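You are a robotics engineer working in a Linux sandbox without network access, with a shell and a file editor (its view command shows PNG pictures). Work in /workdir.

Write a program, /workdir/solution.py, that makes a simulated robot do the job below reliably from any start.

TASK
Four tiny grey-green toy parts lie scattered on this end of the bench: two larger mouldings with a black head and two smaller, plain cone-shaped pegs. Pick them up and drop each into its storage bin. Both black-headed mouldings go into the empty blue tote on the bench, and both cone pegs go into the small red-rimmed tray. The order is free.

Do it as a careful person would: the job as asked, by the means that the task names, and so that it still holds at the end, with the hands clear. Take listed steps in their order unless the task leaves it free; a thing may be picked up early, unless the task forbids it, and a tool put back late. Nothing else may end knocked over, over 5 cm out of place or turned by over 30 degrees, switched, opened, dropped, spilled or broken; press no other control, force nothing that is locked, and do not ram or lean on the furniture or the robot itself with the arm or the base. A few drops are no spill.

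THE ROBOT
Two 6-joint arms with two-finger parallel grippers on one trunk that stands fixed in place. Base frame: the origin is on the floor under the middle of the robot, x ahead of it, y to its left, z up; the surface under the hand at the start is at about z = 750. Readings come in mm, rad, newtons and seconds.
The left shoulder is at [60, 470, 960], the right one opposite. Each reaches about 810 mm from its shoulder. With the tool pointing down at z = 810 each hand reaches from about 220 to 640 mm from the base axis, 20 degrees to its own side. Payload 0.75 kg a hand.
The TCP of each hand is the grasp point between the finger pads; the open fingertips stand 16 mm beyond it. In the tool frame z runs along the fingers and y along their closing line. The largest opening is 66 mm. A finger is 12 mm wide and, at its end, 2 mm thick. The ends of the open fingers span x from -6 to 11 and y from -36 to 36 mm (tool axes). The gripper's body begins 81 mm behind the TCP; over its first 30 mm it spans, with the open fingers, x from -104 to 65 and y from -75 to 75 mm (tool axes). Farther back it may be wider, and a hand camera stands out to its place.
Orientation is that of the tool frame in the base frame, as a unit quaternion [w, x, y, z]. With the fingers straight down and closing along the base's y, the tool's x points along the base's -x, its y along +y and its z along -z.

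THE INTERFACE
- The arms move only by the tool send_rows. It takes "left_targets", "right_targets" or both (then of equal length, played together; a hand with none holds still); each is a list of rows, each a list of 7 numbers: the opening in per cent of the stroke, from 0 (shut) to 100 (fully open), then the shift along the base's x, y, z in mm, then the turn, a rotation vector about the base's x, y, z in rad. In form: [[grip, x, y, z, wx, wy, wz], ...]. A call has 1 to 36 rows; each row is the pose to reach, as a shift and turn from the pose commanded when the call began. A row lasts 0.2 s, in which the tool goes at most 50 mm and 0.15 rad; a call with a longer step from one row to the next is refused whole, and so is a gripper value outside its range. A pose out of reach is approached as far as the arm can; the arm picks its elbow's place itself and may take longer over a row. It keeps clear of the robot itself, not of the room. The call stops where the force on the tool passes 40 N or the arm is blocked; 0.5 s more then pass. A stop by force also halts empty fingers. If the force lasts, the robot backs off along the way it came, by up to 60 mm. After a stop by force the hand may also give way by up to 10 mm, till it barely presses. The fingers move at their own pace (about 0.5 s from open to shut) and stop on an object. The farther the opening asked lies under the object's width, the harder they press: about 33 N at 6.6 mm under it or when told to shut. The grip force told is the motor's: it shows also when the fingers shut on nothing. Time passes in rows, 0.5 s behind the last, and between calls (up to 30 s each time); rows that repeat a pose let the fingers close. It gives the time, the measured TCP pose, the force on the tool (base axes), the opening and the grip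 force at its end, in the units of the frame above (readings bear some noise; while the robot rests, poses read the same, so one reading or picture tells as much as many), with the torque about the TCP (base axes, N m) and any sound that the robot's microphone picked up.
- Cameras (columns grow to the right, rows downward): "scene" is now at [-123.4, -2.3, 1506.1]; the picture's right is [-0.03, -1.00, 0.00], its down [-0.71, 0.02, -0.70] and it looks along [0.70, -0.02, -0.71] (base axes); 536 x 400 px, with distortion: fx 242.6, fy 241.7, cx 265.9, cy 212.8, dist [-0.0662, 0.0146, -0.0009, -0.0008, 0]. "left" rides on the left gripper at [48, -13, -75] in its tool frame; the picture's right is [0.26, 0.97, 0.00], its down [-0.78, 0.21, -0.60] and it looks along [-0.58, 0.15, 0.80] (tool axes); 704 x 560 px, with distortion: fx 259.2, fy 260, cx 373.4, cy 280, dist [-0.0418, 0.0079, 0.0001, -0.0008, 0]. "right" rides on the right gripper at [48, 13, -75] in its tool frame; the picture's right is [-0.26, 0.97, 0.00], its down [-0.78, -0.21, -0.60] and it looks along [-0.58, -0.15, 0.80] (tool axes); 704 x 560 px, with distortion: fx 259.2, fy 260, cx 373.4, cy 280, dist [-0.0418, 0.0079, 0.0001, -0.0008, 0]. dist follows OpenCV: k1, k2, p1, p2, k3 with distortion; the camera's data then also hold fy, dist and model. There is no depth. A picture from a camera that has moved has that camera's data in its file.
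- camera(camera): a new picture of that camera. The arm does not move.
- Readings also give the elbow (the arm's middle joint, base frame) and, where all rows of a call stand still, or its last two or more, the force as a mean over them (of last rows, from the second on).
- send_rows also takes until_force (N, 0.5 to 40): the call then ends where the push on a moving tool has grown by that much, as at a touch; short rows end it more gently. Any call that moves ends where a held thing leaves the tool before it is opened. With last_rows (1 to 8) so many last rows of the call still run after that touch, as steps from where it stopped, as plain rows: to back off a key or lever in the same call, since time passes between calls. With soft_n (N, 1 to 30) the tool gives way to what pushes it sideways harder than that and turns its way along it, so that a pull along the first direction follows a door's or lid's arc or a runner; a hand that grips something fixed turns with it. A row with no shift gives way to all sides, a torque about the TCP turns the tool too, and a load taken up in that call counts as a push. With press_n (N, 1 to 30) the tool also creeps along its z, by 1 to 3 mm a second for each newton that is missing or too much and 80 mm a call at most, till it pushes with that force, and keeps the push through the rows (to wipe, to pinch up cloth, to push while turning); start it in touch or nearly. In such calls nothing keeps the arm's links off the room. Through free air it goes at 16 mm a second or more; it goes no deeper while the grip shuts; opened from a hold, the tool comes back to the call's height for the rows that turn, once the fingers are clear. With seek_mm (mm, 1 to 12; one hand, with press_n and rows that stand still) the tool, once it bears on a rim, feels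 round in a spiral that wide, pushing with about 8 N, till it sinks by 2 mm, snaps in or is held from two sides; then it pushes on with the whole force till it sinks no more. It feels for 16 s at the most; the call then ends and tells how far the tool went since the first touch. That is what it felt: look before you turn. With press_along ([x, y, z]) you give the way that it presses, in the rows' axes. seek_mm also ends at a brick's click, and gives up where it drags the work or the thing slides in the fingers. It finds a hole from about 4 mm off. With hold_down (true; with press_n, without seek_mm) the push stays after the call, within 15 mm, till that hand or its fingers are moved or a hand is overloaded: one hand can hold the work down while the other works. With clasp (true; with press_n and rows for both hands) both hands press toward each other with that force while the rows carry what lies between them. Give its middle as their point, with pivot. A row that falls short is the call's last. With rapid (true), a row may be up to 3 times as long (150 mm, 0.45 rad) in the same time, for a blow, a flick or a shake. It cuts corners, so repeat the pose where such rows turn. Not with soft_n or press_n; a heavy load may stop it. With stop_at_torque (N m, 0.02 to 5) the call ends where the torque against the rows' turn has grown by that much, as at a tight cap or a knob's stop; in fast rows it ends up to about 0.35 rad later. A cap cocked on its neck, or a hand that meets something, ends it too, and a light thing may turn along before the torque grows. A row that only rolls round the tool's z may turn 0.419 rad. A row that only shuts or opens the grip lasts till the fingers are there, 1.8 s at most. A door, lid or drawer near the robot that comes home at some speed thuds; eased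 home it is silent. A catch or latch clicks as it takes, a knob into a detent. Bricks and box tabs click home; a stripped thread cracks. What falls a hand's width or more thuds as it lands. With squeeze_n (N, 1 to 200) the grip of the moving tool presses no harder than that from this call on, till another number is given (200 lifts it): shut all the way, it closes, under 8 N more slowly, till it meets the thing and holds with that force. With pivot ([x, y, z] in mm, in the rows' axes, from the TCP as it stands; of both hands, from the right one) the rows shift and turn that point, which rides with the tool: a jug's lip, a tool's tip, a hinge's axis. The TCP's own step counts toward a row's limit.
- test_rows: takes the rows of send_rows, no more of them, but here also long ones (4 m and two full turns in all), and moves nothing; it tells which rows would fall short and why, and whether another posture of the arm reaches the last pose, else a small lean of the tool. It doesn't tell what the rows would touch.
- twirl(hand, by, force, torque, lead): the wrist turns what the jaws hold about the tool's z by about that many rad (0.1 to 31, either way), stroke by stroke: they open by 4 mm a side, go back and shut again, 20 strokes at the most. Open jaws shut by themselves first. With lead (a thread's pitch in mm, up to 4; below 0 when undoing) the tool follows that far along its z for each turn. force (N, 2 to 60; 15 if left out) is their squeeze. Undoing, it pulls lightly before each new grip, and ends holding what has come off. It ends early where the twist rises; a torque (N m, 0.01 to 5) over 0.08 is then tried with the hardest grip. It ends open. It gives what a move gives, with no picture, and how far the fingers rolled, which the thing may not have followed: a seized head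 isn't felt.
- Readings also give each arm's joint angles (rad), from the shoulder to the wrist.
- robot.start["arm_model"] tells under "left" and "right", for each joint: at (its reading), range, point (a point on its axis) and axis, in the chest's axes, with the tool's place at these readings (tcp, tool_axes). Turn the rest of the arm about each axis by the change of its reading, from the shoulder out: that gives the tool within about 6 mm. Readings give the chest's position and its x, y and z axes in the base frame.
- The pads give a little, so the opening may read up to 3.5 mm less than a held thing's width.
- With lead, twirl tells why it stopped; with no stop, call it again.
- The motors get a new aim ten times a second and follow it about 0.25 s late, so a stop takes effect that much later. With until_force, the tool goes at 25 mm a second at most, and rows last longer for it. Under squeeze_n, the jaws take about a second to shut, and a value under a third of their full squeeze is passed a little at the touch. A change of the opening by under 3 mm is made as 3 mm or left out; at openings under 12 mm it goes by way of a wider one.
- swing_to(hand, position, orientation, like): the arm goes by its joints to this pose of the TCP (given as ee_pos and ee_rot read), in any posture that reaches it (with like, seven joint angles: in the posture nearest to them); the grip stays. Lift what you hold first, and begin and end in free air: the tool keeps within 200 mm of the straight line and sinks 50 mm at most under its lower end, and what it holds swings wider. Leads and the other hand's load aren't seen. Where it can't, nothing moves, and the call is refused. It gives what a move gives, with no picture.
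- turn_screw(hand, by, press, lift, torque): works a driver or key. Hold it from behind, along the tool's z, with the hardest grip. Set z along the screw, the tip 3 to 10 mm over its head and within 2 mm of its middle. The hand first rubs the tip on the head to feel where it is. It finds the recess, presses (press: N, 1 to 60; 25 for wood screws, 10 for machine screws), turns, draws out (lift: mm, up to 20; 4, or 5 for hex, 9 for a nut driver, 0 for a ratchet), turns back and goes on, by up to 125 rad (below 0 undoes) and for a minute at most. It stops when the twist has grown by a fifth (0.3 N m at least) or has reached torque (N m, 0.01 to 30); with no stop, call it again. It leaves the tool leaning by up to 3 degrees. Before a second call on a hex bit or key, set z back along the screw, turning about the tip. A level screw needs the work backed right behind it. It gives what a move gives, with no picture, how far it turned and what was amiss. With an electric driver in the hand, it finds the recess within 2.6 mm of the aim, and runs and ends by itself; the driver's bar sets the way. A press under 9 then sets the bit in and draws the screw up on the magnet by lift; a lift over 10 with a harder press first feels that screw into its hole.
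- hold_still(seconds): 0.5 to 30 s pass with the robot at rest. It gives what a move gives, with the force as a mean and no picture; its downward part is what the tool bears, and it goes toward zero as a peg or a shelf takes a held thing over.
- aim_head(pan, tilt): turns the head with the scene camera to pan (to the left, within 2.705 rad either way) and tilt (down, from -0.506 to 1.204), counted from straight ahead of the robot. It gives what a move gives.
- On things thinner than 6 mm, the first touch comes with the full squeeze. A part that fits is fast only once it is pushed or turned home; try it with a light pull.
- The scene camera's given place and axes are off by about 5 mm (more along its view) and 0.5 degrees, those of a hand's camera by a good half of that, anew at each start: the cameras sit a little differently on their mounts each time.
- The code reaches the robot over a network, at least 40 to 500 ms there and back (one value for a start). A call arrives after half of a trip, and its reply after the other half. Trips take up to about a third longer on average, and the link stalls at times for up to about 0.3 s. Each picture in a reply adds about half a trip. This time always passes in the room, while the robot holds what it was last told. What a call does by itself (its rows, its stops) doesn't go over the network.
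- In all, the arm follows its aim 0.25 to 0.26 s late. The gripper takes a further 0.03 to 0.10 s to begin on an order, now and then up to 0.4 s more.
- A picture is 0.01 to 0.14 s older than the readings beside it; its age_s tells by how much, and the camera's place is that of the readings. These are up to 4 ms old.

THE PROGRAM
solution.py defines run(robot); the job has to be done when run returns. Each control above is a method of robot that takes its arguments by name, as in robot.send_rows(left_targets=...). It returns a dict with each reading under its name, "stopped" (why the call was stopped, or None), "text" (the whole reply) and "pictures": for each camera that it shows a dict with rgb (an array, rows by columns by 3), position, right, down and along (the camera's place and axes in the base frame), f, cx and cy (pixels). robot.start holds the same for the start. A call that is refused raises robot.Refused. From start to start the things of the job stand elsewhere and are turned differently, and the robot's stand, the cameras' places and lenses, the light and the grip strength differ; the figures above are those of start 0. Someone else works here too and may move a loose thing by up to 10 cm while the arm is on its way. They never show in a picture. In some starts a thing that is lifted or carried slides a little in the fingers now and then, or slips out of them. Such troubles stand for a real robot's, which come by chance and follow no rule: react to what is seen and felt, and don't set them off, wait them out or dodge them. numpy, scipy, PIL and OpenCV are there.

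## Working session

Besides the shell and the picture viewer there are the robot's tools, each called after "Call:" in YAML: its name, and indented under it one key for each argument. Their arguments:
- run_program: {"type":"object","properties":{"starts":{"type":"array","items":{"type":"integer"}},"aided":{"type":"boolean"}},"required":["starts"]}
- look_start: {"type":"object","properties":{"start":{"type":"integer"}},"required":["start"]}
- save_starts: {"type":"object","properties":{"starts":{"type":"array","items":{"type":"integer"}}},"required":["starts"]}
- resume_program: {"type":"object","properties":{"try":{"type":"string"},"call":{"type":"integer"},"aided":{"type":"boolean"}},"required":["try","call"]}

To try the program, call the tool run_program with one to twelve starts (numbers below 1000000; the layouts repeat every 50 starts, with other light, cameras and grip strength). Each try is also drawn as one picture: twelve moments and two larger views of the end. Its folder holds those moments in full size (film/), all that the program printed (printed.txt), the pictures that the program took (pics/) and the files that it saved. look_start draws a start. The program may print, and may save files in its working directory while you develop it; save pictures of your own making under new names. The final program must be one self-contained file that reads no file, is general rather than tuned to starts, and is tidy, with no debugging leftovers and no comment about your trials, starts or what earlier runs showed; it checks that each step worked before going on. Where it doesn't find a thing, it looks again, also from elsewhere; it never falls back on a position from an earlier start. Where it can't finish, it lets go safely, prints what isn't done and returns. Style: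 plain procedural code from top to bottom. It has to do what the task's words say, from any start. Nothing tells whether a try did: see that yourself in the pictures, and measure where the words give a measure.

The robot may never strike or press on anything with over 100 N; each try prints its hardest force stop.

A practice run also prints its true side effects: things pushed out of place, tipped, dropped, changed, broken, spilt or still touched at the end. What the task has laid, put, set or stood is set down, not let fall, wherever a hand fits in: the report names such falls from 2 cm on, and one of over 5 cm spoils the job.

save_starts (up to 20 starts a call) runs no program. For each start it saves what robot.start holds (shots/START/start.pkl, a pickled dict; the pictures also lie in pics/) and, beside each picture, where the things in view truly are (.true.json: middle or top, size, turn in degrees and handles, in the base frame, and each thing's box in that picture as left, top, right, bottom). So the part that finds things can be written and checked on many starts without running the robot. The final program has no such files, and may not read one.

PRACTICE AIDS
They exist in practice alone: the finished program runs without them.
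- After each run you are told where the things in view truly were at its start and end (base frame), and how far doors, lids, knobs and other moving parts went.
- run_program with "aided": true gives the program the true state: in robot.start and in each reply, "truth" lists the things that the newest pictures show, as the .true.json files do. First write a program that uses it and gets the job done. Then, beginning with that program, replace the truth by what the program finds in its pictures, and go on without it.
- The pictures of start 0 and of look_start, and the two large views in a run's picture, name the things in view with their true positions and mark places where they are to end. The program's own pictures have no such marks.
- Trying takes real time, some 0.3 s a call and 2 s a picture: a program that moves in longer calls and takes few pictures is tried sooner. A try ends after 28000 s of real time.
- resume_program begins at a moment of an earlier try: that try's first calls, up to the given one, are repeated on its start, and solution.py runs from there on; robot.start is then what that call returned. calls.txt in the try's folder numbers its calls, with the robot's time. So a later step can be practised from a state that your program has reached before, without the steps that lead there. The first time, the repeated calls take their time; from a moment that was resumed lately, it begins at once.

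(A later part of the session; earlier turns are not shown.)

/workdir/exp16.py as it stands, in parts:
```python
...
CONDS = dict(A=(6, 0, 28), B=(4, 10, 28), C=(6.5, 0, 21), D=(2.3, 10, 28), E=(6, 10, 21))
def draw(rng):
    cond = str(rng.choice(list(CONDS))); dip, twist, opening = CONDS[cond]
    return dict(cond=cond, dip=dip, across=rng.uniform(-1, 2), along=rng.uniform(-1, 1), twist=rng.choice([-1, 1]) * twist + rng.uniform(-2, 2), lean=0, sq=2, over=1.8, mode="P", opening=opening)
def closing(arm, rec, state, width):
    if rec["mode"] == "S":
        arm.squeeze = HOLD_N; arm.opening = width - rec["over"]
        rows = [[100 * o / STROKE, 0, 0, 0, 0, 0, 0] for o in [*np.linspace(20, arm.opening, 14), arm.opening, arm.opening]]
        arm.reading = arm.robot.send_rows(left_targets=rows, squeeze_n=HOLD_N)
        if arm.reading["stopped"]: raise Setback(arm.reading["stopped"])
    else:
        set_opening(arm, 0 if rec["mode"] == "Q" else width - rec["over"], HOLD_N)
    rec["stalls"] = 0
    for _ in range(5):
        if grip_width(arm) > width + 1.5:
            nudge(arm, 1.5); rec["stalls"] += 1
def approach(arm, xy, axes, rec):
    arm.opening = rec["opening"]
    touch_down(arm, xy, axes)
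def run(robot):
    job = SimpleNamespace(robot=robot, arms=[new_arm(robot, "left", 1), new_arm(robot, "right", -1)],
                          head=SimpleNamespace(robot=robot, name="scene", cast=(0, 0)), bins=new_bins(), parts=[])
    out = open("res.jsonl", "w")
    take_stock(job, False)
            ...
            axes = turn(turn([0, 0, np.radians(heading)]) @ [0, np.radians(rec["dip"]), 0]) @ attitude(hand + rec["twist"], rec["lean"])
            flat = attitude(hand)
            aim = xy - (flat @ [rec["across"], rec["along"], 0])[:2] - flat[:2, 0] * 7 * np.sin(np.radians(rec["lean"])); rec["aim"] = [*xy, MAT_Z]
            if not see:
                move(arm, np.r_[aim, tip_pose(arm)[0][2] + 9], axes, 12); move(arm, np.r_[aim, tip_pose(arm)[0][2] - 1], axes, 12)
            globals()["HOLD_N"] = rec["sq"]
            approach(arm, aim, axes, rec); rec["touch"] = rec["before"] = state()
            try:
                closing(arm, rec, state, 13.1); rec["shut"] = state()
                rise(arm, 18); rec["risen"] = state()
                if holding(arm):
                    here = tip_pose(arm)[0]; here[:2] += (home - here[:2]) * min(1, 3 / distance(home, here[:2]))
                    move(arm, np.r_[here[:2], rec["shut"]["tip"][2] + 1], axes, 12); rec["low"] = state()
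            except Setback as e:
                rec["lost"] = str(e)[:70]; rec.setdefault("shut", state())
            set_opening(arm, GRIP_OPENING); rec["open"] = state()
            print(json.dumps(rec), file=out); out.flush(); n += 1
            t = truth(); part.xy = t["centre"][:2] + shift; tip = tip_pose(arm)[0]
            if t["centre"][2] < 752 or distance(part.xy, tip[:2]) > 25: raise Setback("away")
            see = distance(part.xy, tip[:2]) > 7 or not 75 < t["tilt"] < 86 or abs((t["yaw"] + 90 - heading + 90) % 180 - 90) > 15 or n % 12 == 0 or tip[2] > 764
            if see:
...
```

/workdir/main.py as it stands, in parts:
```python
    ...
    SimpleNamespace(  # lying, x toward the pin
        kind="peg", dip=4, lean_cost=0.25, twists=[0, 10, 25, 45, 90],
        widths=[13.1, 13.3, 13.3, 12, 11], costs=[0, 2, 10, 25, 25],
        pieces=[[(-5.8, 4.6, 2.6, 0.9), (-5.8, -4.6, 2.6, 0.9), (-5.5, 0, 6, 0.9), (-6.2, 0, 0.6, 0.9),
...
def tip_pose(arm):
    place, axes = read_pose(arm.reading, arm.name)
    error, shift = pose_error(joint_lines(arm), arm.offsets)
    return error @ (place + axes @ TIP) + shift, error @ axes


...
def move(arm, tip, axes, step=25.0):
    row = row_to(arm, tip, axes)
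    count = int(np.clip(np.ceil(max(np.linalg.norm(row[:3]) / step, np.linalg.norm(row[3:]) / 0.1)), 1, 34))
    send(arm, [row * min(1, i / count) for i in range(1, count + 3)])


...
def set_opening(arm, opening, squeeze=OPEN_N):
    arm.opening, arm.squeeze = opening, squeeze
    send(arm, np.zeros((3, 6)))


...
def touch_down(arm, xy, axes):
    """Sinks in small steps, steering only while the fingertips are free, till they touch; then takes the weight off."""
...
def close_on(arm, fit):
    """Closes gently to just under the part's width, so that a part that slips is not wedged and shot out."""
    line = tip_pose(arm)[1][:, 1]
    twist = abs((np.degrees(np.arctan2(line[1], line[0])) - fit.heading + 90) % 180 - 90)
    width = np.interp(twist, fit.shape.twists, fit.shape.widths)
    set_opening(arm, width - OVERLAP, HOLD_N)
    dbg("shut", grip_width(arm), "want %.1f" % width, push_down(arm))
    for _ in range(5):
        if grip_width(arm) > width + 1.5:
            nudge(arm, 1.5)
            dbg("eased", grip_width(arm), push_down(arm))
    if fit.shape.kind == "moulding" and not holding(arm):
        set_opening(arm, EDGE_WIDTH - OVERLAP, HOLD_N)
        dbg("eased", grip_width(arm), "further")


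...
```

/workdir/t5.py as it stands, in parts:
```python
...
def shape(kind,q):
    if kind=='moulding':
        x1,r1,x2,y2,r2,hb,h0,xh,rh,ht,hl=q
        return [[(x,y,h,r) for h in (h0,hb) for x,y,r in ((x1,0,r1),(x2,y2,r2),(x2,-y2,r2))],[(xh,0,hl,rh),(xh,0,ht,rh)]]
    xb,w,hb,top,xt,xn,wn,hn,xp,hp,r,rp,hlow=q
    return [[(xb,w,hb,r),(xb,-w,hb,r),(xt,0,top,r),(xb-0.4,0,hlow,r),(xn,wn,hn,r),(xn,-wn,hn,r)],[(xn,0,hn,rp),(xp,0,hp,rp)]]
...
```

Call:
run_program:
  starts: [82,135,117,66,129,126,120,72,107,56,137,54]
  aided: true

```text
start 82: the program ran to its end; ended at 1680 s after 1253 calls; force stops 1, the hardest at 40 N; side effects: peg on the floor; picture: runs/029_start82/film.png
truly, at the start (base frame, mm): black-headed moulding middle [286.0, 34.0, 757.0], turned 21.0 degrees; empty blue tote middle [526.0, -79.0, 786.0], turned -90.0 degrees; black-headed moulding middle [295.0, -61.0, 757.0], turned -91.0 degrees; cone peg middle [323.0, 180.0, 755.0], turned -90.0 degrees; small red tray middle [501.0, 212.0, 763.0], turned -90.0 degrees; cone peg middle [308.0, 254.0, 755.0], turned -20.0 degrees; red stop button of the right fume booth middle [458.0, 548.0, 985.0], slid to -0.0 (shut 0.0, open 4.0); green start button of the right fume booth middle [458.0, 554.0, 898.0], slid to -0.0 (shut 0.0, open 4.0); fan speed knob of the right fume booth middle [455.0, 548.0, 820.0], turned to 0.0 degrees (shut 0.0, open 120.0)
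truly, at the end (base frame, mm): empty blue tote middle [526.0, -79.0, 786.0], turned -90.0 degrees; black-headed moulding middle [295.0, -61.0, 757.0], turned -91.0 degrees; small red tray middle [501.0, 212.0, 763.0], turned -90.0 degrees; cone peg middle [348.0, 278.0, 755.0], turned -86.0 degrees; fan speed knob of the right fume booth middle [455.0, 548.0, 820.0], turned to 0.0 degrees (shut 0.0, open 120.0); green start button of the right fume booth middle [458.0, 554.0, 898.0], slid to -0.0 (shut 0.0, open 4.0); steel paint mask with 4 windows middle [425.0, 710.0, 759.0], turned -90.0 degrees
truly, parts that move: red stop button of the right fume booth slides from 0 (shut) to 4 (open) mm: -0 at the start, -0 to -0 on the way, -0 at the end; green start button of the right fume booth slides from 0 (shut) to 4 (open) mm: -0 at the start, -0 to -0 on the way, -0 at the end; fan speed knob of the right fume booth turns from 0 (shut) to 120 (open) degrees: 0 at the start, 0 to 0 on the way, 0 at the end
restock 12 away 2
restock 12 stopped in row 1 (left hand): the force on the too 2
restock 24 away 1

start 135: the program ran to its end; ended at 1675 s after 1092 calls; force stops 0; side effects: none; picture: runs/029_start135/film.png
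truly, at the start (base frame, mm): black-headed moulding middle [319.0, 43.0, 757.0], turned 20.0 degrees; empty blue tote middle [476.0, -79.0, 786.0], turned -90.0 degrees; black-headed moulding middle [295.0, -102.0, 757.0], turned 121.0 degrees; cone peg middle [273.0, 180.0, 755.0], turned -90.0 degrees; small red tray middle [451.0, 212.0, 763.0], turned -90.0 degrees; cone peg middle [258.0, 254.0, 755.0], turned -20.0 degrees; red stop button of the right fume booth middle [408.0, 548.0, 985.0], slid to -0.0 (shut 0.0, open 4.0); green start button of the right fume booth middle [408.0, 554.0, 898.0], slid to -0.0 (shut 0.0, open 4.0)
truly, at the end (base frame, mm): black-headed moulding middle [319.0, 43.0, 757.0], turned 20.0 degrees; empty blue tote middle [476.0, -79.0, 786.0], turned -90.0 degrees; black-headed moulding middle [295.0, -102.0, 757.0], turned 121.0 degrees; cone peg middle [240.0, 227.0, 755.0], turned -70.0 degrees; small red tray middle [451.0, 212.0, 763.0], turned -90.0 degrees; cone peg middle [225.0, 255.0, 755.0], turned 91.0 degrees; red stop button of the right fume booth middle [408.0, 548.0, 985.0], slid to -0.0 (shut 0.0, open 4.0)
truly, parts that move: red stop button of the right fume booth slides from 0 (shut) to 4 (open) mm: -0 at the start, -0 to -0 on the way, -0 at the end; green start button of the right fume booth slides from 0 (shut) to 4 (open) mm: -0 at the start, -0 to -0 on the way, -0 at the end; fan speed knob of the right fume booth turns from 0 (shut) to 120 (open) degrees: 0 at the start, 0 to 0 on the way, 0 at the end
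restock 7 stopped in row 3 (left hand): the held thing left  2
restock 14 away 2
restock 23 the left hand stays 20 mm short of its aim 2

start 117: the simulator could not run this start; take another

start 66: the program ran to its end; ended at 1683 s after 1202 calls; force stops 0; side effects: none; picture: runs/029_start66/film.png
truly, at the start (base frame, mm): black-headed moulding middle [402.0, 84.0, 757.0], turned 43.0 degrees; empty blue tote middle [576.0, -79.0, 786.0], turned -90.0 degrees; black-headed moulding middle [354.0, -66.0, 757.0], turned 45.0 degrees; cone peg middle [373.0, 180.0, 755.0], turned -90.0 degrees; small red tray middle [551.0, 212.0, 763.0], turned -90.0 degrees; cone peg middle [358.0, 254.0, 755.0], turned -20.0 degrees; red stop button of the right fume booth middle [508.0, 548.0, 985.0], slid to -0.0 (shut 0.0, open 4.0); green start button of the right fume booth middle [508.0, 554.0, 898.0], slid to -0.0 (shut 0.0, open 4.0); fan speed knob of the right fume booth middle [505.0, 548.0, 820.0], turned to 0.0 degrees (shut 0.0, open 120.0)
truly, at the end (base frame, mm): black-headed moulding middle [402.0, 84.0, 757.0], turned 43.0 degrees; empty blue tote middle [576.0, -79.0, 786.0], turned -90.0 degrees; black-headed moulding middle [354.0, -66.0, 757.0], turned 45.0 degrees; cone peg middle [384.0, 289.0, 755.0], turned 148.0 degrees; small red tray middle [551.0, 212.0, 763.0], turned -90.0 degrees; cone peg middle [428.0, 343.0, 755.0], turned -48.0 degrees; fan speed knob of the right fume booth middle [505.0, 548.0, 820.0], turned to 0.0 degrees (shut 0.0, open 120.0); red stop button of the right fume booth middle [508.0, 548.0, 985.0], slid to -0.0 (shut 0.0, open 4.0); steel paint mask with 4 windows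 middle [475.0, 710.0, 759.0], turned -90.0 degrees
truly, parts that move: red stop button of the right fume booth slides from 0 (shut) to 4 (open) mm: -0 at the start, -0 to -0 on the way, -0 at the end; green start button of the right fume booth slides from 0 (shut) to 4 (open) mm: -0 at the start, -0 to -0 on the way, -0 at the end; fan speed knob of the right fume booth turns from 0 (shut) to 120 (open) degrees: 0 at the start, 0 to 0 on the way, 0 at the end
restock 12 away 2

start 129: the program ran to its end; ended at 1689 s after 1291 calls; force stops 0; side effects: peg on the floor; picture: runs/029_start129/film.png
truly, at the start (base frame, mm): black-headed moulding middle [362.0, -94.0, 757.0], turned 139.0 degrees; empty blue tote middle [526.0, -79.0, 786.0], turned -90.0 degrees; black-headed moulding middle [266.0, -99.0, 757.0], turned -10.0 degrees; cone peg middle [323.0, 180.0, 755.0], turned -90.0 degrees; small red tray middle [501.0, 212.0, 763.0], turned -90.0 degrees; cone peg middle [308.0, 254.0, 755.0], turned -20.0 degrees; red stop button of the right fume booth middle [458.0, 548.0, 985.0], slid to -0.0 (shut 0.0, open 4.0); green start button of the right fume booth middle [458.0, 554.0, 898.0], slid to -0.0 (shut 0.0, open 4.0); fan speed knob of the right fume booth middle [455.0, 548.0, 820.0], turned to 0.0 degrees (shut 0.0, open 120.0)
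truly, at the end (base frame, mm): black-headed moulding middle [362.0, -94.0, 757.0], turned 139.0 degrees; empty blue tote middle [526.0, -79.0, 786.0], turned -90.0 degrees; black-headed moulding middle [266.0, -99.0, 757.0], turned -10.0 degrees; cone peg middle [318.0, 284.0, 755.0], turned 29.0 degrees; small red tray middle [501.0, 212.0, 763.0], turned -90.0 degrees; fan speed knob of the right fume booth middle [455.0, 548.0, 820.0], turned to 0.0 degrees (shut 0.0, open 120.0); red stop button of the right fume booth middle [458.0, 548.0, 985.0], slid to -0.0 (shut 0.0, open 4.0); steel paint mask with 4 windows middle [425.0, 710.0, 759.0], turned -90.0 degrees
truly, parts that move: red stop button of the right fume booth slides from 0 (shut) to 4 (open) mm: -0 at the start, -0 to -0 on the way, -0 at the end; green start button of the right fume booth slides from 0 (shut) to 4 (open) mm: -0 at the start, -0 to -0 on the way, -0 at the end; fan speed knob of the right fume booth turns from 0 (shut) to 120 (open) degrees: 0 at the start, 0 to 0 on the way, 0 at the end
restock 37 away 1

start 126: the simulator could not run this start; take another

start 120: the simulator could not run this start; take another

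start 72: the program ran to its end; ended at 1668 s after 1144 calls; force stops 0; side effects: none; picture: runs/029_start72/film.png
truly, at the start (base frame, mm): black-headed moulding middle [343.0, 135.0, 757.0], turned -127.0 degrees; empty blue tote middle [476.0, -29.0, 786.0], turned -90.0 degrees; black-headed moulding middle [335.0, 14.0, 757.0], turned -174.0 degrees; cone peg middle [273.0, 230.0, 755.0], turned -90.0 degrees; small red tray middle [451.0, 262.0, 763.0], turned -90.0 degrees; cone peg middle [258.0, 304.0, 755.0], turned -20.0 degrees; red stop button of the right fume booth middle [408.0, 598.0, 985.0], slid to -0.0 (shut 0.0, open 4.0); green start button of the right fume booth middle [408.0, 604.0, 898.0], slid to -0.0 (shut 0.0, open 4.0); fan speed knob of the right fume booth middle [405.0, 598.0, 820.0], turned to 0.0 degrees (shut 0.0, open 120.0); steel paint mask with 4 windows middle [375.0, 760.0, 759.0], turned -90.0 degrees
truly, at the end (base frame, mm): empty blue tote middle [476.0, -29.0, 786.0], turned -90.0 degrees; black-headed moulding middle [335.0, 14.0, 757.0], turned -174.0 degrees; cone peg middle [240.0, 338.0, 755.0], turned 101.0 degrees; small red tray middle [451.0, 262.0, 763.0], turned -90.0 degrees; cone peg middle [238.0, 371.0, 760.0], turned -106.0 degrees; green start button of the right fume booth middle [408.0, 604.0, 898.0], slid to -0.0 (shut 0.0, open 4.0); red stop button of the right fume booth middle [408.0, 598.0, 985.0], slid to -0.0 (shut 0.0, open 4.0); steel paint mask with 4 windows middle [375.0, 760.0, 759.0], turned -90.0 degrees
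truly, parts that move: red stop button of the right fume booth slides from 0 (shut) to 4 (open) mm: -0 at the start, -0 to -0 on the way, -0 at the end; green start button of the right fume booth slides from 0 (shut) to 4 (open) mm: -0 at the start, -0 to -0 on the way, -0 at the end; fan speed knob of the right fume booth turns from 0 (shut) to 120 (open) degrees: 0 at the start, 0 to 0 on the way, 0 at the end
restock 3 away 2
restock 8 stopped in row 4 (left hand): the held thing left  2
restock 20 stopped in row 1 (left hand): the arm was blocked  2

start 107: the program ran to its end; ended at 1333 s after 896 calls; force stops 0; side effects: peg on the floor; peg on the floor; peg was dropped, not set down; peg was dropped, not set down; picture: runs/029_start107/film.png
truly, at the start (base frame, mm): black-headed moulding middle [442.0, -90.0, 757.0], turned 97.0 degrees; empty blue tote middle [576.0, -129.0, 786.0], turned -90.0 degrees; black-headed moulding middle [386.0, -120.0, 757.0], turned -134.0 degrees; cone peg middle [373.0, 130.0, 755.0], turned -90.0 degrees; small red tray middle [551.0, 163.0, 763.0], turned -90.0 degrees; cone peg middle [358.0, 204.0, 755.0], turned -20.0 degrees; red stop button of the right fume booth middle [508.0, 498.0, 985.0], slid to -0.0 (shut 0.0, open 4.0); green start button of the right fume booth middle [508.0, 504.0, 898.0], slid to -0.0 (shut 0.0, open 4.0)
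truly, at the end (base frame, mm): empty blue tote middle [576.0, -129.0, 786.0], turned -90.0 degrees; black-headed moulding middle [386.0, -120.0, 757.0], turned -134.0 degrees; small red tray middle [551.0, 163.0, 763.0], turned -90.0 degrees; fan speed knob of the right fume booth middle [505.0, 498.0, 820.0], turned to 0.0 degrees (shut 0.0, open 120.0); steel paint mask with 4 windows middle [475.0, 660.0, 759.0], turned -90.0 degrees
truly, parts that move: red stop button of the right fume booth slides from 0 (shut) to 4 (open) mm: -0 at the start, -0 to -0 on the way, -0 at the end; green start button of the right fume booth slides from 0 (shut) to 4 (open) mm: -0 at the start, -0 to -0 on the way, -0 at the end; fan speed knob of the right fume booth turns from 0 (shut) to 120 (open) degrees: 0 at the start, 0 to 0 on the way, 0 at the end
restock 15 away 1
restock 24 away 1
restock 27 away 1
restock 29 away 0

start 56: the program ran to its end; ended at 1651 s after 1073 calls; force stops 0; side effects: none; picture: runs/029_start56/film.png
truly, at the start (base frame, mm): black-headed moulding middle [405.0, -33.0, 757.0], turned -82.0 degrees; empty blue tote middle [576.0, -129.0, 786.0], turned -90.0 degrees; black-headed moulding middle [338.0, -157.0, 757.0], turned -42.0 degrees; cone peg middle [373.0, 130.0, 755.0], turned -90.0 degrees; small red tray middle [551.0, 163.0, 763.0], turned -90.0 degrees; cone peg middle [358.0, 204.0, 755.0], turned -20.0 degrees
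truly, at the end (base frame, mm): black-headed moulding middle [405.0, -33.0, 757.0], turned -82.0 degrees; empty blue tote middle [576.0, -129.0, 786.0], turned -90.0 degrees; black-headed moulding middle [338.0, -157.0, 757.0], turned -42.0 degrees; cone peg middle [376.0, 247.0, 755.0], turned -140.0 degrees; small red tray middle [551.0, 163.0, 763.0], turned -90.0 degrees; cone peg middle [331.0, 310.0, 755.0], turned -175.0 degrees; fan speed knob of the right fume booth middle [505.0, 498.0, 820.0], turned to 0.0 degrees (shut 0.0, open 120.0); red stop button of the right fume booth middle [508.0, 498.0, 985.0], slid to -0.0 (shut 0.0, open 4.0); steel paint mask with 4 windows middle [475.0, 660.0, 759.0], turned -90.0 degrees
truly, parts that move: red stop button of the right fume booth slides from 0 (shut) to 4 (open) mm: -0 at the start, -0 to -0 on the way, -0 at the end; green start button of the right fume booth slides from 0 (shut) to 4 (open) mm: -0 at the start, -0 to -0 on the way, -0 at the end; fan speed knob of the right fume booth turns from 0 (shut) to 120 (open) degrees: 0 at the start, 0 to 0 on the way, 0 at the end
restock 12 stopped in row 7 (left hand): the held thing left  2
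restock 14 away 2
restock 14 stopped in row 4 (left hand): the held thing left  2

start 137: the program ran to its end; ended at 1742 s after 1169 calls; force stops 0; side effects: none; picture: runs/029_start137/film.png
truly, at the start (base frame, mm): black-headed moulding middle [429.0, -147.0, 757.0], turned 72.0 degrees; empty blue tote middle [576.0, -129.0, 786.0], turned -90.0 degrees; black-headed moulding middle [389.0, -106.0, 757.0], turned 165.0 degrees; cone peg middle [373.0, 130.0, 755.0], turned -90.0 degrees; small red tray middle [551.0, 163.0, 763.0], turned -90.0 degrees; cone peg middle [358.0, 204.0, 755.0], turned -20.0 degrees; red stop button of the right fume booth middle [508.0, 498.0, 985.0], slid to -0.0 (shut 0.0, open 4.0); green start button of the right fume booth middle [508.0, 504.0, 898.0], slid to -0.0 (shut 0.0, open 4.0); fan speed knob of the right fume booth middle [505.0, 498.0, 820.0], turned to 0.0 degrees (shut 0.0, open 120.0)
truly, at the end (base frame, mm): empty blue tote middle [576.0, -129.0, 786.0], turned -90.0 degrees; black-headed moulding middle [389.0, -106.0, 757.0], turned 165.0 degrees; cone peg middle [373.0, 130.0, 755.0], turned -90.0 degrees; small red tray middle [551.0, 163.0, 763.0], turned -90.0 degrees; cone peg middle [369.0, 227.0, 755.0], turned -14.0 degrees; fan speed knob of the right fume booth middle [505.0, 498.0, 820.0], turned to 0.0 degrees (shut 0.0, open 120.0); red stop button of the right fume booth middle [508.0, 498.0, 985.0], slid to -0.0 (shut 0.0, open 4.0); steel paint mask with 4 windows middle [475.0, 660.0, 759.0], turned -90.0 degrees
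truly, parts that move: red stop button of the right fume booth slides from 0 (shut) to 4 (open) mm: -0 at the start, -0 to -0 on the way, -0 at the end; green start button of the right fume booth slides from 0 (shut) to 4 (open) mm: -0 at the start, -0 to -0 on the way, -0 at the end; fan speed knob of the right fume booth turns from 0 (shut) to 120 (open) degrees: 0 at the start, 0 to 0 on the way, 0 at the end

start 54: the program ran to its end; ended at 1770 s after 1188 calls; force stops 1, the hardest at 40 N; side effects: peg on the floor; picture: runs/029_start54/film.png
truly, at the start (base frame, mm): black-headed moulding middle [334.0, -71.0, 757.0], turned 146.0 degrees; empty blue tote middle [576.0, -79.0, 786.0], turned -90.0 degrees; black-headed moulding middle [445.0, -64.0, 757.0], turned -3.0 degrees; cone peg middle [373.0, 180.0, 755.0], turned -90.0 degrees; small red tray middle [551.0, 212.0, 763.0], turned -90.0 degrees; cone peg middle [358.0, 254.0, 755.0], turned -20.0 degrees; red stop button of the right fume booth middle [508.0, 548.0, 985.0], slid to -0.0 (shut 0.0, open 4.0)
truly, at the end (base frame, mm): black-headed moulding middle [334.0, -71.0, 757.0], turned 146.0 degrees; empty blue tote middle [576.0, -79.0, 786.0], turned -90.0 degrees; cone peg middle [355.0, 257.0, 755.0], turned 158.0 degrees; small red tray middle [551.0, 212.0, 763.0], turned -90.0 degrees; fan speed knob of the right fume booth middle [505.0, 548.0, 820.0], turned to 0.0 degrees (shut 0.0, open 120.0); red stop button of the right fume booth middle [508.0, 548.0, 985.0], slid to -0.0 (shut 0.0, open 4.0)
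truly, parts that move: red stop button of the right fume booth slides from 0 (shut) to 4 (open) mm: -0 at the start, -0 to -0 on the way, -0 at the end; green start button of the right fume booth slides from 0 (shut) to 4 (open) mm: -0 at the start, -0 to -0 on the way, -0 at the end; fan speed knob of the right fume booth turns from 0 (shut) to 120 (open) degrees: 0 at the start, 0 to 0 on the way, 0 at the end
restock 36 the left hand stays 116 mm short of its aim 1
restock 38 stopped in row 5 (left hand): the held thing left  1
```

```bash
cd /workdir && ls runs/029*/res.jsonl && python3 res3.py $(dirname $(ls runs/029*/res.jsonl)) | cut -c1-240
```

```text
runs/029_start107/res.jsonl
runs/029_start117/res.jsonl
runs/029_start120/res.jsonl
runs/029_start126/res.jsonl
runs/029_start129/res.jsonl
runs/029_start135/res.jsonl
runs/029_start137/res.jsonl
runs/029_start54/res.jsonl
runs/029_start56/res.jsonl
runs/029_start66/res.jsonl
runs/029_start72/res.jsonl
runs/029_start82/res.jsonl
391 {'107': 29, '117': 31, '120': 31, '126': 23, '129': 38, '135': 31, '137': 37, '54': 39, '56': 30, '66': 37, '72': 31, '82': 34}
A 76 {'held/lost': 5, 'held/ok': 57, 'jump/-': 1, 'other/-': 11, 'overturned/ok': 2} spikes 1 f [1.9 3.3 4.1 4.8] dur 2.4
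B 84 {'held/lost': 1, 'held/ok': 73, 'other/-': 5, 'overturned/ok': 4, 'upright/-': 1} spikes 2 f [1.9 3.  4.2 4.7] dur 2.4
C 88 {'held/lost': 2, 'held/ok': 73, 'jump/-': 2, 'other/-': 5, 'overturned/ok': 5, 'upright/-': 1} spikes 0 f [2.1 3.3 4.2 4.6] dur 2.0
D 73 {'held/ok': 43, 'other/-': 3, 'overturned/ok': 25, 'upright/-': 2} spikes 0 f [1.9 3.  4.3 5.9] dur 2.3
E 70 {'held/lost': 3, 'held/ok': 62, 'other/-': 5} spikes 0 f [1.9 3.3 4.2 4.5] dur 1.9
120 25 A held       lost rel [-1.3 -3.7] tw   2 dip 6.7 st -1 fz -1.0 slide 2.0 w [13.1] f 3.6 tilt [85, 82] d 3 far 2 row 2 (left hand): the force on th
129 35 A held       ok   rel [-0.8  1.3] tw   1 dip 5.9 st 0 fz -1.5 slide 1.1 w [13.6, 13.6, 13.6] f 1.0 tilt [72, 72, 72, 81] d 4 far 60 
66 27 A jump       -    rel [1.9 2.2] tw  -1 dip 5.5 st 0 fz -1.5 slide 0.7 w [12.0, 12.0] f 0.1 tilt [82, 82, 82] d 31 far 31 
72 7 A held       ok   rel [-1.4 -3.1] tw  -2 dip 6.8 st 0 fz  1.8 slide 2.2 w [12.9, 12.9, 12.9] f 2.7 tilt [81, 80, 84, 180] d 3 far 81 
107 14 B held       ok   rel [-2.9  1.4] tw -11 dip 3.7 st 2 fz  0.9 slide 1.0 w [13.0, 13.0, 13.0] f 4.0 tilt [84, 84, 84, 54] d 2 far 757 
126 12 B held       lost rel [-0.1  0.5] tw  11 dip 3.5 st -1 fz -1.1 slide 0.6 w [13.0] f 3.6 tilt [87, 82] d 2 far 3 row 2 (left hand): the force on th
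54 0 B other      -    rel [0.7 0.4] tw -11 dip 3.6 st -1 fz  1.4 slide 1.1 w [10.1] f 0.0 tilt [77, 77] d 5 far 5 row 1 (left hand): the force on th
66 11 B held       ok   rel [-2.3 -0.5] tw  -8 dip 3.8 st 0 fz  0.6 slide 1.6 w [13.4, 13.4, 13.4] f 2.2 tilt [73, 73, 73, 82] d 4 far 54 
107 28 C jump       -    rel [-2.9 -3. ] tw   1 dip 5.8 st 0 fz -1.0 slide 2.5 w [10.9, 10.9] f 0.0 tilt [82, 82, 82] d 945 far 945 
72 13 C held       ok   rel [-2.8 -0.2] tw   2 dip 6.3 st 0 fz -1.5 slide 0.3 w [12.9, 12.9, 12.9] f 2.1 tilt [91, 92, 90, 82] d 2 far 73 
82 11 C held       ok   rel [-1.3  0.7] tw   2 dip 6.6 st 0 fz -0.8 slide 1.7 w [13.3, 13.3, 13.3] f 2.9 tilt [66, 66, 66, 82] d 3 far 73 
82 23 C jump       -    rel [ 1.9 -0.4] tw   1 dip 6.5 st -1 fz  0.7 slide 0.7 w [11.8] f 0.2 tilt [142, 82] d 384 far 889 row 3 (left hand): the held thing 
129 36 D held       ok   rel [ 0.9 -1.2] tw   9 dip 2.2 st 0 fz -0.3 slide 0.8 w [13.6, 13.6, 13.6] f 4.3 tilt [78, 79, 77, 82] d 1 far 763 
135 13 D held       ok   rel [1.  0.4] tw  11 dip 2.3 st 0 fz -1.8 slide 2.2 w [13.8, 13.8, 13.8] f 2.4 tilt [74, 74, 75, 82] d 2 far 63 
126 15 E held       ok   rel [ 0.9 -2.6] tw  -9 dip 6.2 st 0 fz  0.4 slide 0.4 w [13.6, 13.6, 13.6] f 3.3 tilt [80, 80, 79, 82] d 3 far 791 
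126 19 E held       ok   rel [ 0.5 -0.4] tw   9 dip 5.4 st 0 fz  0.2 slide 0.9 w [13.2, 13.2, 13.2] f 2.8 tilt [88, 88, 87, 82] d 2 far 53 
72 2 E held       ok   rel [-1.7  0.4] tw  -7 dip 6.2 st 0 fz -0.5 slide 1.0 w [13.3, 13.3, 13.3] f 2.6 tilt [69, 69, 69, 78] d 3 far 80 
```

```bash
cd /workdir && cat > res5.py <<'E'
from res import *
X=[r for r in R if r.get('low',{}).get('f',0)>0.8 and r['low']['w']>11.5]
for r in X:
    l,o=r['low'],r['open']; A=Rotation.from_rotvec(l['rv']).as_matrix(); h=np.radians(r['heading']); u=np.array([np.cos(h),np.sin(h),0]); v=np.array([-u[1],u[0],0])
    d=np.subtract(o['c'],l['c']); r['fl']=np.linalg.norm(d[:2]); r['dv']=np.array([d@u,d@v,d[2]]); r['h']=l['tip'][2]-r['touch']['tip'][2]
print(len(X))
for k in sorted(set(r['cond'] for r in X)):
    f=np.array([r['fl'] for r in X if r['cond']==k]); print(k,len(f),np.percentile(f,[25,50,75,90,97,100]),'>15',(f>15).sum(),'>40',(f>40).sum())
for name,key,edges in (('tilt',lambda r:r['low']['tilt'],[0,70,76,80,84,88,92,100,180]),('w',lambda r:r['low']['w'],[11,12.8,13,13.2,13.4,13.6,15]),('f',lambda r:r['low']['f'],[0,2,2.5,3,3.5,4,9]),('h',lambda r:r['h'],[-5,0,1,2,3,4,6,20]),('cz',lambda r:r['low']['c'][2],[750,756,757,758,759,760,762,790]),('tw',lambda r:abs((np.degrees(np.arctan2(*Rotation.from_rotvec(r['low']['rv']).as_matrix()[1::-1,1]))-r['low']['yaw'])%180-90),[0,1,2,4,8,12,90])):
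    for a,b in zip(edges,edges[1:]):
        f=np.array([r['fl'] for r in X if a<=key(r)<b])
        if len(f): print(name,a,len(f),np.percentile(f,[50,75,90,100]),'>15: %.2f'%(f>15).mean(),'>40',(f>40).sum())
for r in sorted(X,key=lambda r:-r['fl'])[:25]: print(r['run'],r['n'],r['cond'],r['dv'],r['low']['tilt'],r['low']['w'],r['low']['f'],'h %.1f'%r['h'],r['low']['c'])
E
python3 res5.py $(dirname $(ls runs/02[89]*/res.jsonl))
```

```text
630
A 59 [ 2.   7.6 12.8 25.  45.8 76.6] >15 13 >40 3
B 77 [  7.    9.2  16.5  30.4  46.3 171.5] >15 23 >40 5
C 78 [ 2.9  7.4 13.4 21.  48.1 72.4] >15 15 >40 4
D 68 [  7.1   9.2  11.8  22.3  29.1 121.5] >15 13 >40 2
E 62 [  3.2   8.5  16.3  26.7  58.2 241.4] >15 17 >40 4
P 96 [ 4.4  9.3 19.  35.9 54.1 63. ] >15 30 >40 7
Q 93 [ 4.2  9.  13.9 18.9 30.6 91.5] >15 18 >40 2
S 97 [ 3.   6.7 10.  19.1 26.9 46.2] >15 14 >40 1
tilt 0 26 [15.9 25.1 49.1 76.4] >15: 0.58 >40 4
tilt 70 33 [12.5 25.  47.1 64.1] >15: 0.33 >40 6
tilt 76 31 [ 12.6  21.3  27.  241.4] >15: 0.48 >40 3
tilt 80 292 [ 4.5  9.9 16.5 54.2] >15: 0.13 >40 3
tilt 84 159 [ 10.6  20.2  30.6 171.5] >15: 0.33 >40 10
tilt 88 43 [ 9.1 10.9 20.4 72.4] >15: 0.16 >40 1
tilt 92 32 [ 8.3  9.5 10.3 12.4] >15: 0.00 >40 0
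tilt 100 14 [ 9.5 19.2 24.4 91.5] >15: 0.36 >40 1
w 11 2 [19.5 20.  20.4 20.6] >15: 1.00 >40 0
w 12.8 171 [ 7.6 12.5 21.3 76.6] >15: 0.18 >40 5
w 13 223 [  8.1  14.1  23.8 171.5] >15: 0.22 >40 7
w 13.2 171 [ 9.2 15.8 26.4 76.4] >15: 0.27 >40 10
w 13.4 28 [ 8.1 12.1 20.1 52.6] >15: 0.18 >40 2
w 13.6 35 [  9.9  16.   45.2 241.4] >15: 0.31 >40 4
f 0 61 [ 9.9 15.6 23.3 58.3] >15: 0.30 >40 2
f 2 76 [ 8.8 13.  27.1 76.6] >15: 0.20 >40 5
f 2.5 98 [  8.4  14.2  24.4 241.4] >15: 0.24 >40 7
f 3 115 [  7.1  12.5  23.7 171.5] >15: 0.22 >40 7
f 3.5 163 [ 8.5 13.4 22.8 57. ] >15: 0.21 >40 4
f 4 117 [  8.9  13.6  25.4 121.5] >15: 0.22 >40 3
h 1 2 [1.2 1.3 1.4 1.4] >15: 0.00 >40 0
h 2 18 [4.7 6.4 7.1 8.1] >15: 0.00 >40 0
h 3 81 [ 5.7  8.1 10.  57. ] >15: 0.01 >40 1
h 4 173 [  7.8  10.3  13.4 171.5] >15: 0.09 >40 2
h 6 356 [ 10.4  20.2  30.7 241.4] >15: 0.35 >40 25
cz 757 2 [1.2 1.3 1.4 1.4] >15: 0.00 >40 0
cz 758 22 [3.  4.5 6.  7.1] >15: 0.00 >40 0
cz 759 76 [ 5.5  7.9 10.  14.1] >15: 0.00 >40 0
cz 760 150 [  7.6  10.3  13.3 171.5] >15: 0.09 >40 3
cz 762 380 [ 10.3  19.3  30.4 241.4] >15: 0.34 >40 25
tw 0 322 [  7.6  14.   22.7 171.5] >15: 0.22 >40 12
tw 1 140 [ 8.  13.1 26.4 76.6] >15: 0.20 >40 4
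tw 2 74 [ 8.4 13.  26.9 70.8] >15: 0.23 >40 5
tw 4 48 [ 9.3 13.2 26.  63. ] >15: 0.23 >40 3
tw 8 36 [ 10.2  18.2  48.3 241.4] >15: 0.28 >40 4
tw 12 10 [15.4 16.2 20.8 25.6] >15: 0.60 >40 0
029_start126 15 E [-103.3  218.2 -762. ] 79 13.6 2.9 h 9.6 [306.0, 289.0, 764.0]
029_start107 14 B [ 128.7 -113.3 -743. ] 84 13.0 3.3 h 5.2 [307.0, 204.0, 760.0]
029_start129 36 D [-117.9  -29.4 -762. ] 77 13.6 4.1 h 8.8 [259.0, 221.0, 764.0]
028_start135 6 Q [ 91.3   5.  -13. ] 105 13.1 4.1 h 10.1 [290.0, 305.0, 768.0]
029_start72 7 A [76.2 -8.  -4. ] 84 12.9 2.1 h 9.1 [254.0, 310.0, 764.0]
029_start72 2 E [ 68.6 -33.5 -12. ] 69 13.3 3.1 h 8.9 [286.0, 322.0, 768.0]
029_start72 13 C [ 72.3   4.8 -11. ] 90 12.9 2.6 h 9.4 [289.0, 323.0, 766.0]
029_start82 11 C [ 68.3  18.9 -11. ] 66 13.3 2.8 h 8.2 [327.0, 299.0, 766.0]
029_start135 13 D [ 63.8   5.4 -13. ] 75 13.8 2.4 h 11.1 [293.0, 300.0, 768.0]
028_start72 25 P [ 40.2 -48.5  -9. ] 87 13.3 2.8 h 8.4 [272.0, 267.0, 764.0]
028_start120 4 P [58.2 -4.2 -9. ] 85 13.1 3.4 h 8.5 [267.0, 272.0, 764.0]
029_start129 35 A [ 57.6  -9.2 -14. ] 72 13.6 1.1 h 11.5 [307.0, 250.0, 769.0]
028_start54 24 Q [  30.2  -48.4 -758. ] 65 13.3 3.5 h 3.1 [304.0, 172.0, 760.0]
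029_start126 19 E [ 54.3   3.3 -11. ] 87 13.2 3.0 h 10.2 [359.0, 311.0, 766.0]
028_start120 7 P [ 53.7   7.8 -11. ] 83 13.2 1.2 h 11.2 [267.0, 275.0, 766.0]
028_start117 13 P [54.1 -1.7 -9. ] 86 13.0 3.6 h 7.9 [323.0, 356.0, 764.0]
029_start66 11 B [ 46.8 -24.  -10. ] 73 13.4 2.5 h 7.3 [387.0, 310.0, 765.0]
029_start56 13 C [ 50.7   7.2 -13. ] 76 13.3 3.0 h 12.3 [346.0, 261.0, 768.0]
029_start135 1 B [ 47.2   2.9 -11. ] 72 13.4 3.4 h 8.3 [272.0, 263.0, 766.0]
028_start126 15 P [ 46.4   1.3 -11. ] 75 13.2 3.5 h 9.4 [373.0, 290.0, 766.0]
028_start54 3 S [ 46.2  -0.5 -11. ] 86 12.9 2.3 h 10.2 [371.0, 286.0, 766.0]
028_start135 4 P [ 44.  -1. -10.] 80 13.1 2.5 h 9.4 [280.0, 284.0, 765.0]
029_start107 23 B [ 42.4  10.3 -13. ] 85 13.0 3.9 h 11.9 [332.0, 289.0, 768.0]
029_start135 6 B [ 42.4  -8.1 -11. ] 87 13.1 2.4 h 11.2 [289.0, 282.0, 766.0]
029_start129 0 A [ 40.4  -8.7 -10. ] 71 13.3 4.4 h 7.1 [309.0, 258.0, 765.0]
```

```bash
cd /workdir && for s in 117 120 126; do ls -la --time-style=full-iso runs/029_start$s | head -8; tail -1 runs/029_start$s/res.jsonl | python3 -c "
import json,sys
r=json.loads(sys.stdin.read()); print(r['n'],r['cond'],r['open'])"; ls -t runs/029_start$s/pics 2>/dev/null| head -2; done; ls -la --time-style=full-iso runs/029_start82 runs/029_start66; df -h /workdir | tail -1; free -g | head -2
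```

```text
total 168
drwxr-xr-x  4 agent agent  4096 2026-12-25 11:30:38.494536540 +0000 .
drwxr-xr-x 93 agent agent  4096 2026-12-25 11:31:16.138538128 +0000 ..
drwxr-xr-x  2 agent agent 49152 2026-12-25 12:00:09.266611228 +0000 .link
drwxr-xr-x  2 agent agent  4096 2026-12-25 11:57:32.712401722 +0000 pics
-rw-r--r--  1 agent agent     0 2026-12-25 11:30:38.194536527 +0000 printed.txt
-rw-r--r--  1 agent agent 41041 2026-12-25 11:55:40.510599893 +0000 res.jsonl
-rw-r--r--  1 agent agent 53792 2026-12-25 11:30:37.640857433 +0000 solution.py
30 C {'c': [330.0, 387.0, 755.0], 'tilt': 82, 'yaw': 36.0, 'w': 28.0, 'f': 0.1, 'fz': -1.11, 'tip': [324.6, 360.98, 762.45], 'rv': [0.2006, 3.1181, -0.1901], 't': 1049.8}
000_left.json
000_left.png
total 156
drwxr-xr-x  4 agent agent  4096 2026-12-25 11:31:15.226688877 +0000 .
drwxr-xr-x 93 agent agent  4096 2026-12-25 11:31:16.138538128 +0000 ..
drwxr-xr-x  2 agent agent 40960 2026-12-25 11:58:11.374606256 +0000 .link
drwxr-xr-x  2 agent agent  4096 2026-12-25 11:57:51.368294995 +0000 pics
-rw-r--r--  1 agent agent     0 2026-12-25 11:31:13.879668953 +0000 printed.txt
-rw-r--r--  1 agent agent 40732 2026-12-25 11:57:45.646605171 +0000 res.jsonl
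-rw-r--r--  1 agent agent 53792 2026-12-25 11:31:13.281282755 +0000 solution.py
30 C {'c': [250.0, 286.0, 755.0], 'tilt': 82, 'yaw': -159.0, 'w': 28.0, 'f': 0.3, 'fz': 6.67, 'tip': [257.32, 264.42, 765.36], 'rv': [-0.5473, 3.0473, -0.2058], 't': 1119.1}
000_left.json
000_left.png
total 156
drwxr-xr-x  4 agent agent  4096 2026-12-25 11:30:42.010536688 +0000 .
drwxr-xr-x 93 agent agent  4096 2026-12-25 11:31:16.138538128 +0000 ..
drwxr-xr-x  2 agent agent 36864 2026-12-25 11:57:56.658605635 +0000 .link
drwxr-xr-x  2 agent agent 12288 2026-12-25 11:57:56.657553869 +0000 pics
-rw-r--r--  1 agent agent    36 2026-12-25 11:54:07.622595975 +0000 printed.txt
-rw-r--r--  1 agent agent 30285 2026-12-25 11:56:38.430602336 +0000 res.jsonl
-rw-r--r--  1 agent agent 53792 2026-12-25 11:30:41.092436912 +0000 solution.py
22 D {'c': [366.0, 407.0, 755.0], 'tilt': 82, 'yaw': -14.0, 'w': 28.4, 'f': 0.0, 'fz': -0.57, 'tip': [335.11, 398.96, 763.37], 'rv': [1.9929, -2.4213, -0.0261], 't': 1079.4}
000_left.json
000_left.png
runs/029_start66:
total 1268
drwxr-xr-x  4 agent agent    4096 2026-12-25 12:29:47.694686239 +0000 .
drwxr-xr-x 93 agent agent    4096 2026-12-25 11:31:16.138538128 +0000 ..
-rw-r--r--  1 agent agent   26592 1970-01-01 00:00:00.000000000 +0000 calls.txt
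drwxr-xr-x  2 agent agent    4096 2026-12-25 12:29:47.622686236 +0000 film
-rw-r--r--  1 agent agent 1129121 1970-01-01 00:00:00.000000000 +0000 film.png
drwxr-xr-x  2 agent agent   12288 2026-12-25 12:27:17.698679913 +0000 pics
-rw-r--r--  1 agent agent      18 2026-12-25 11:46:00.826575443 +0000 printed.txt
-rw-r--r--  1 agent agent   48316 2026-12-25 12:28:05.742681939 +0000 res.jsonl
-rw-r--r--  1 agent agent   53792 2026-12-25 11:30:07.300972583 +0000 solution.py

runs/029_start82:
total 1248
drwxr-xr-x  4 agent agent    4096 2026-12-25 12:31:35.702690795 +0000 .
drwxr-xr-x 93 agent agent    4096 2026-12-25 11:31:16.138538128 +0000 ..
-rw-r--r--  1 agent agent   27646 1970-01-01 00:00:00.000000000 +0000 calls.txt
drwxr-xr-x  2 agent agent    4096 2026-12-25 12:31:35.598690791 +0000 film
-rw-r--r--  1 agent agent 1108498 1970-01-01 00:00:00.000000000 +0000 film.png
drwxr-xr-x  2 agent agent   12288 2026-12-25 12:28:59.714684216 +0000 pics
-rw-r--r--  1 agent agent     100 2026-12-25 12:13:54.338646028 +0000 printed.txt
-rw-r--r--  1 agent agent   45303 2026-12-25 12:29:50.762686369 +0000 res.jsonl
-rw-r--r--  1 agent agent   53792 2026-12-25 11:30:07.092823004 +0000 solution.py
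/dev/vda        252G   11G   72G  13% /
               total        used        free      shared  buff/cache   available
Mem:               3           0           3           0           0           3
```

```bash
cd /workdir && cp main.py main_v15.py && python3 - <<'E'
s=open('main.py').read()
s=s.replace('''        kind="peg", dip=4, lean_cost=0.25, twists=[0, 10, 25, 45, 90],
        widths=[13.1, 13.3, 13.3, 12, 11], costs=[0, 2, 10, 25, 25],''','''        kind="peg", dip=6, lean_cost=0.25, twists=[0, 10, 15, 25, 45, 90],
        widths=[13.1, 13.3, 13.3, 13.3, 12, 11], costs=[6, 0, 1, 10, 25, 25],''')
s=s.replace('''    """Closes gently to just under the part's width, so that a part that slips is not wedged and shot out."""
    line = tip_pose(arm)[1][:, 1]
    twist = abs((np.degrees(np.arctan2(line[1], line[0])) - fit.heading + 90) % 180 - 90)
    width = np.interp(twist, fit.shape.twists, fit.shape.widths)
''','''    """Closes gently to just under the part's width, so that a part that slips is not wedged and shot out.

    The lower finger of a tipped hand leaves the bench as it closes, so such a hand touches down again on the way.
    """
    tip, axes = tip_pose(arm)
    twist = abs((np.degrees(np.arctan2(axes[1, 1], axes[0, 1])) - fit.heading + 90) % 180 - 90)
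    width = np.interp(twist, fit.shape.twists, fit.shape.widths)
    if fit.shape.dip:
        set_opening(arm, width + 7)
        touch_down(arm, tip[:2], axes)
''')
open('main.py','w').write(s)
s=open('exp16.py').read()
a=s.index('CONDS'); b=s.index('def closing')
s=s[:a]+'''def draw(rng):
    twist = rng.uniform(4, 20)
    return dict(cond="T%02d" % (twist // 4 * 4), dip=rng.uniform(5, 7), across=rng.uniform(-1, 2), along=rng.uniform(-1, 1), twist=rng.choice([-1, 1]) * twist, lean=0, sq=2, over=1.8, mode="P", opening=28)
'''+s[b:]
s=s.replace('''    touch_down(arm, xy, axes)
def run''','''    touch_down(arm, xy, axes)
    tip, axes = tip_pose(arm)
    set_opening(arm, 20.3)
    touch_down(arm, tip[:2], axes)
def run''')
s=s.replace('closing(arm, rec, state, 13.1)','closing(arm, rec, state, 13.3)')
s=s.replace('''rec["shut"]["tip"][2] + 1], axes, 12); rec["low"]''','''rec["shut"]["tip"][2] + 3], axes, 12); move(arm, np.r_[here[:2], rec["shut"]["tip"][2] + 0.5], axes, 12); rec["low"]''')
open('exp17.py','w').write(s)
E
diff exp16.py exp17.py | head -40; cat main.py exp17.py > solution.py && python3 -c "import ast;ast.parse(open('solution.py').read())"
```

```text
5d4
< CONDS = dict(A=(6, 0, 28), B=(4, 10, 28), C=(6.5, 0, 21), D=(2.3, 10, 28), E=(6, 10, 21))
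7,8c6,7
<     cond = str(rng.choice(list(CONDS))); dip, twist, opening = CONDS[cond]
<     return dict(cond=cond, dip=dip, across=rng.uniform(-1, 2), along=rng.uniform(-1, 1), twist=rng.choice([-1, 1]) * twist + rng.uniform(-2, 2), lean=0, sq=2, over=1.8, mode="P", opening=opening)
---
>     twist = rng.uniform(4, 20)
>     return dict(cond="T%02d" % (twist // 4 * 4), dip=rng.uniform(5, 7), across=rng.uniform(-1, 2), along=rng.uniform(-1, 1), twist=rng.choice([-1, 1]) * twist, lean=0, sq=2, over=1.8, mode="P", opening=28)
23a23,25
>     tip, axes = tip_pose(arm)
>     set_opening(arm, 20.3)
>     touch_down(arm, tip[:2], axes)
94c96
<                 closing(arm, rec, state, 13.1); rec["shut"] = state()
---
>                 closing(arm, rec, state, 13.3); rec["shut"] = state()
98c100
<                     move(arm, np.r_[here[:2], rec["shut"]["tip"][2] + 1], axes, 12); rec["low"] = state()
---
>                     move(arm, np.r_[here[:2], rec["shut"]["tip"][2] + 3], axes, 12); move(arm, np.r_[here[:2], rec["shut"]["tip"][2] + 0.5], axes, 12); rec["low"] = state()
```

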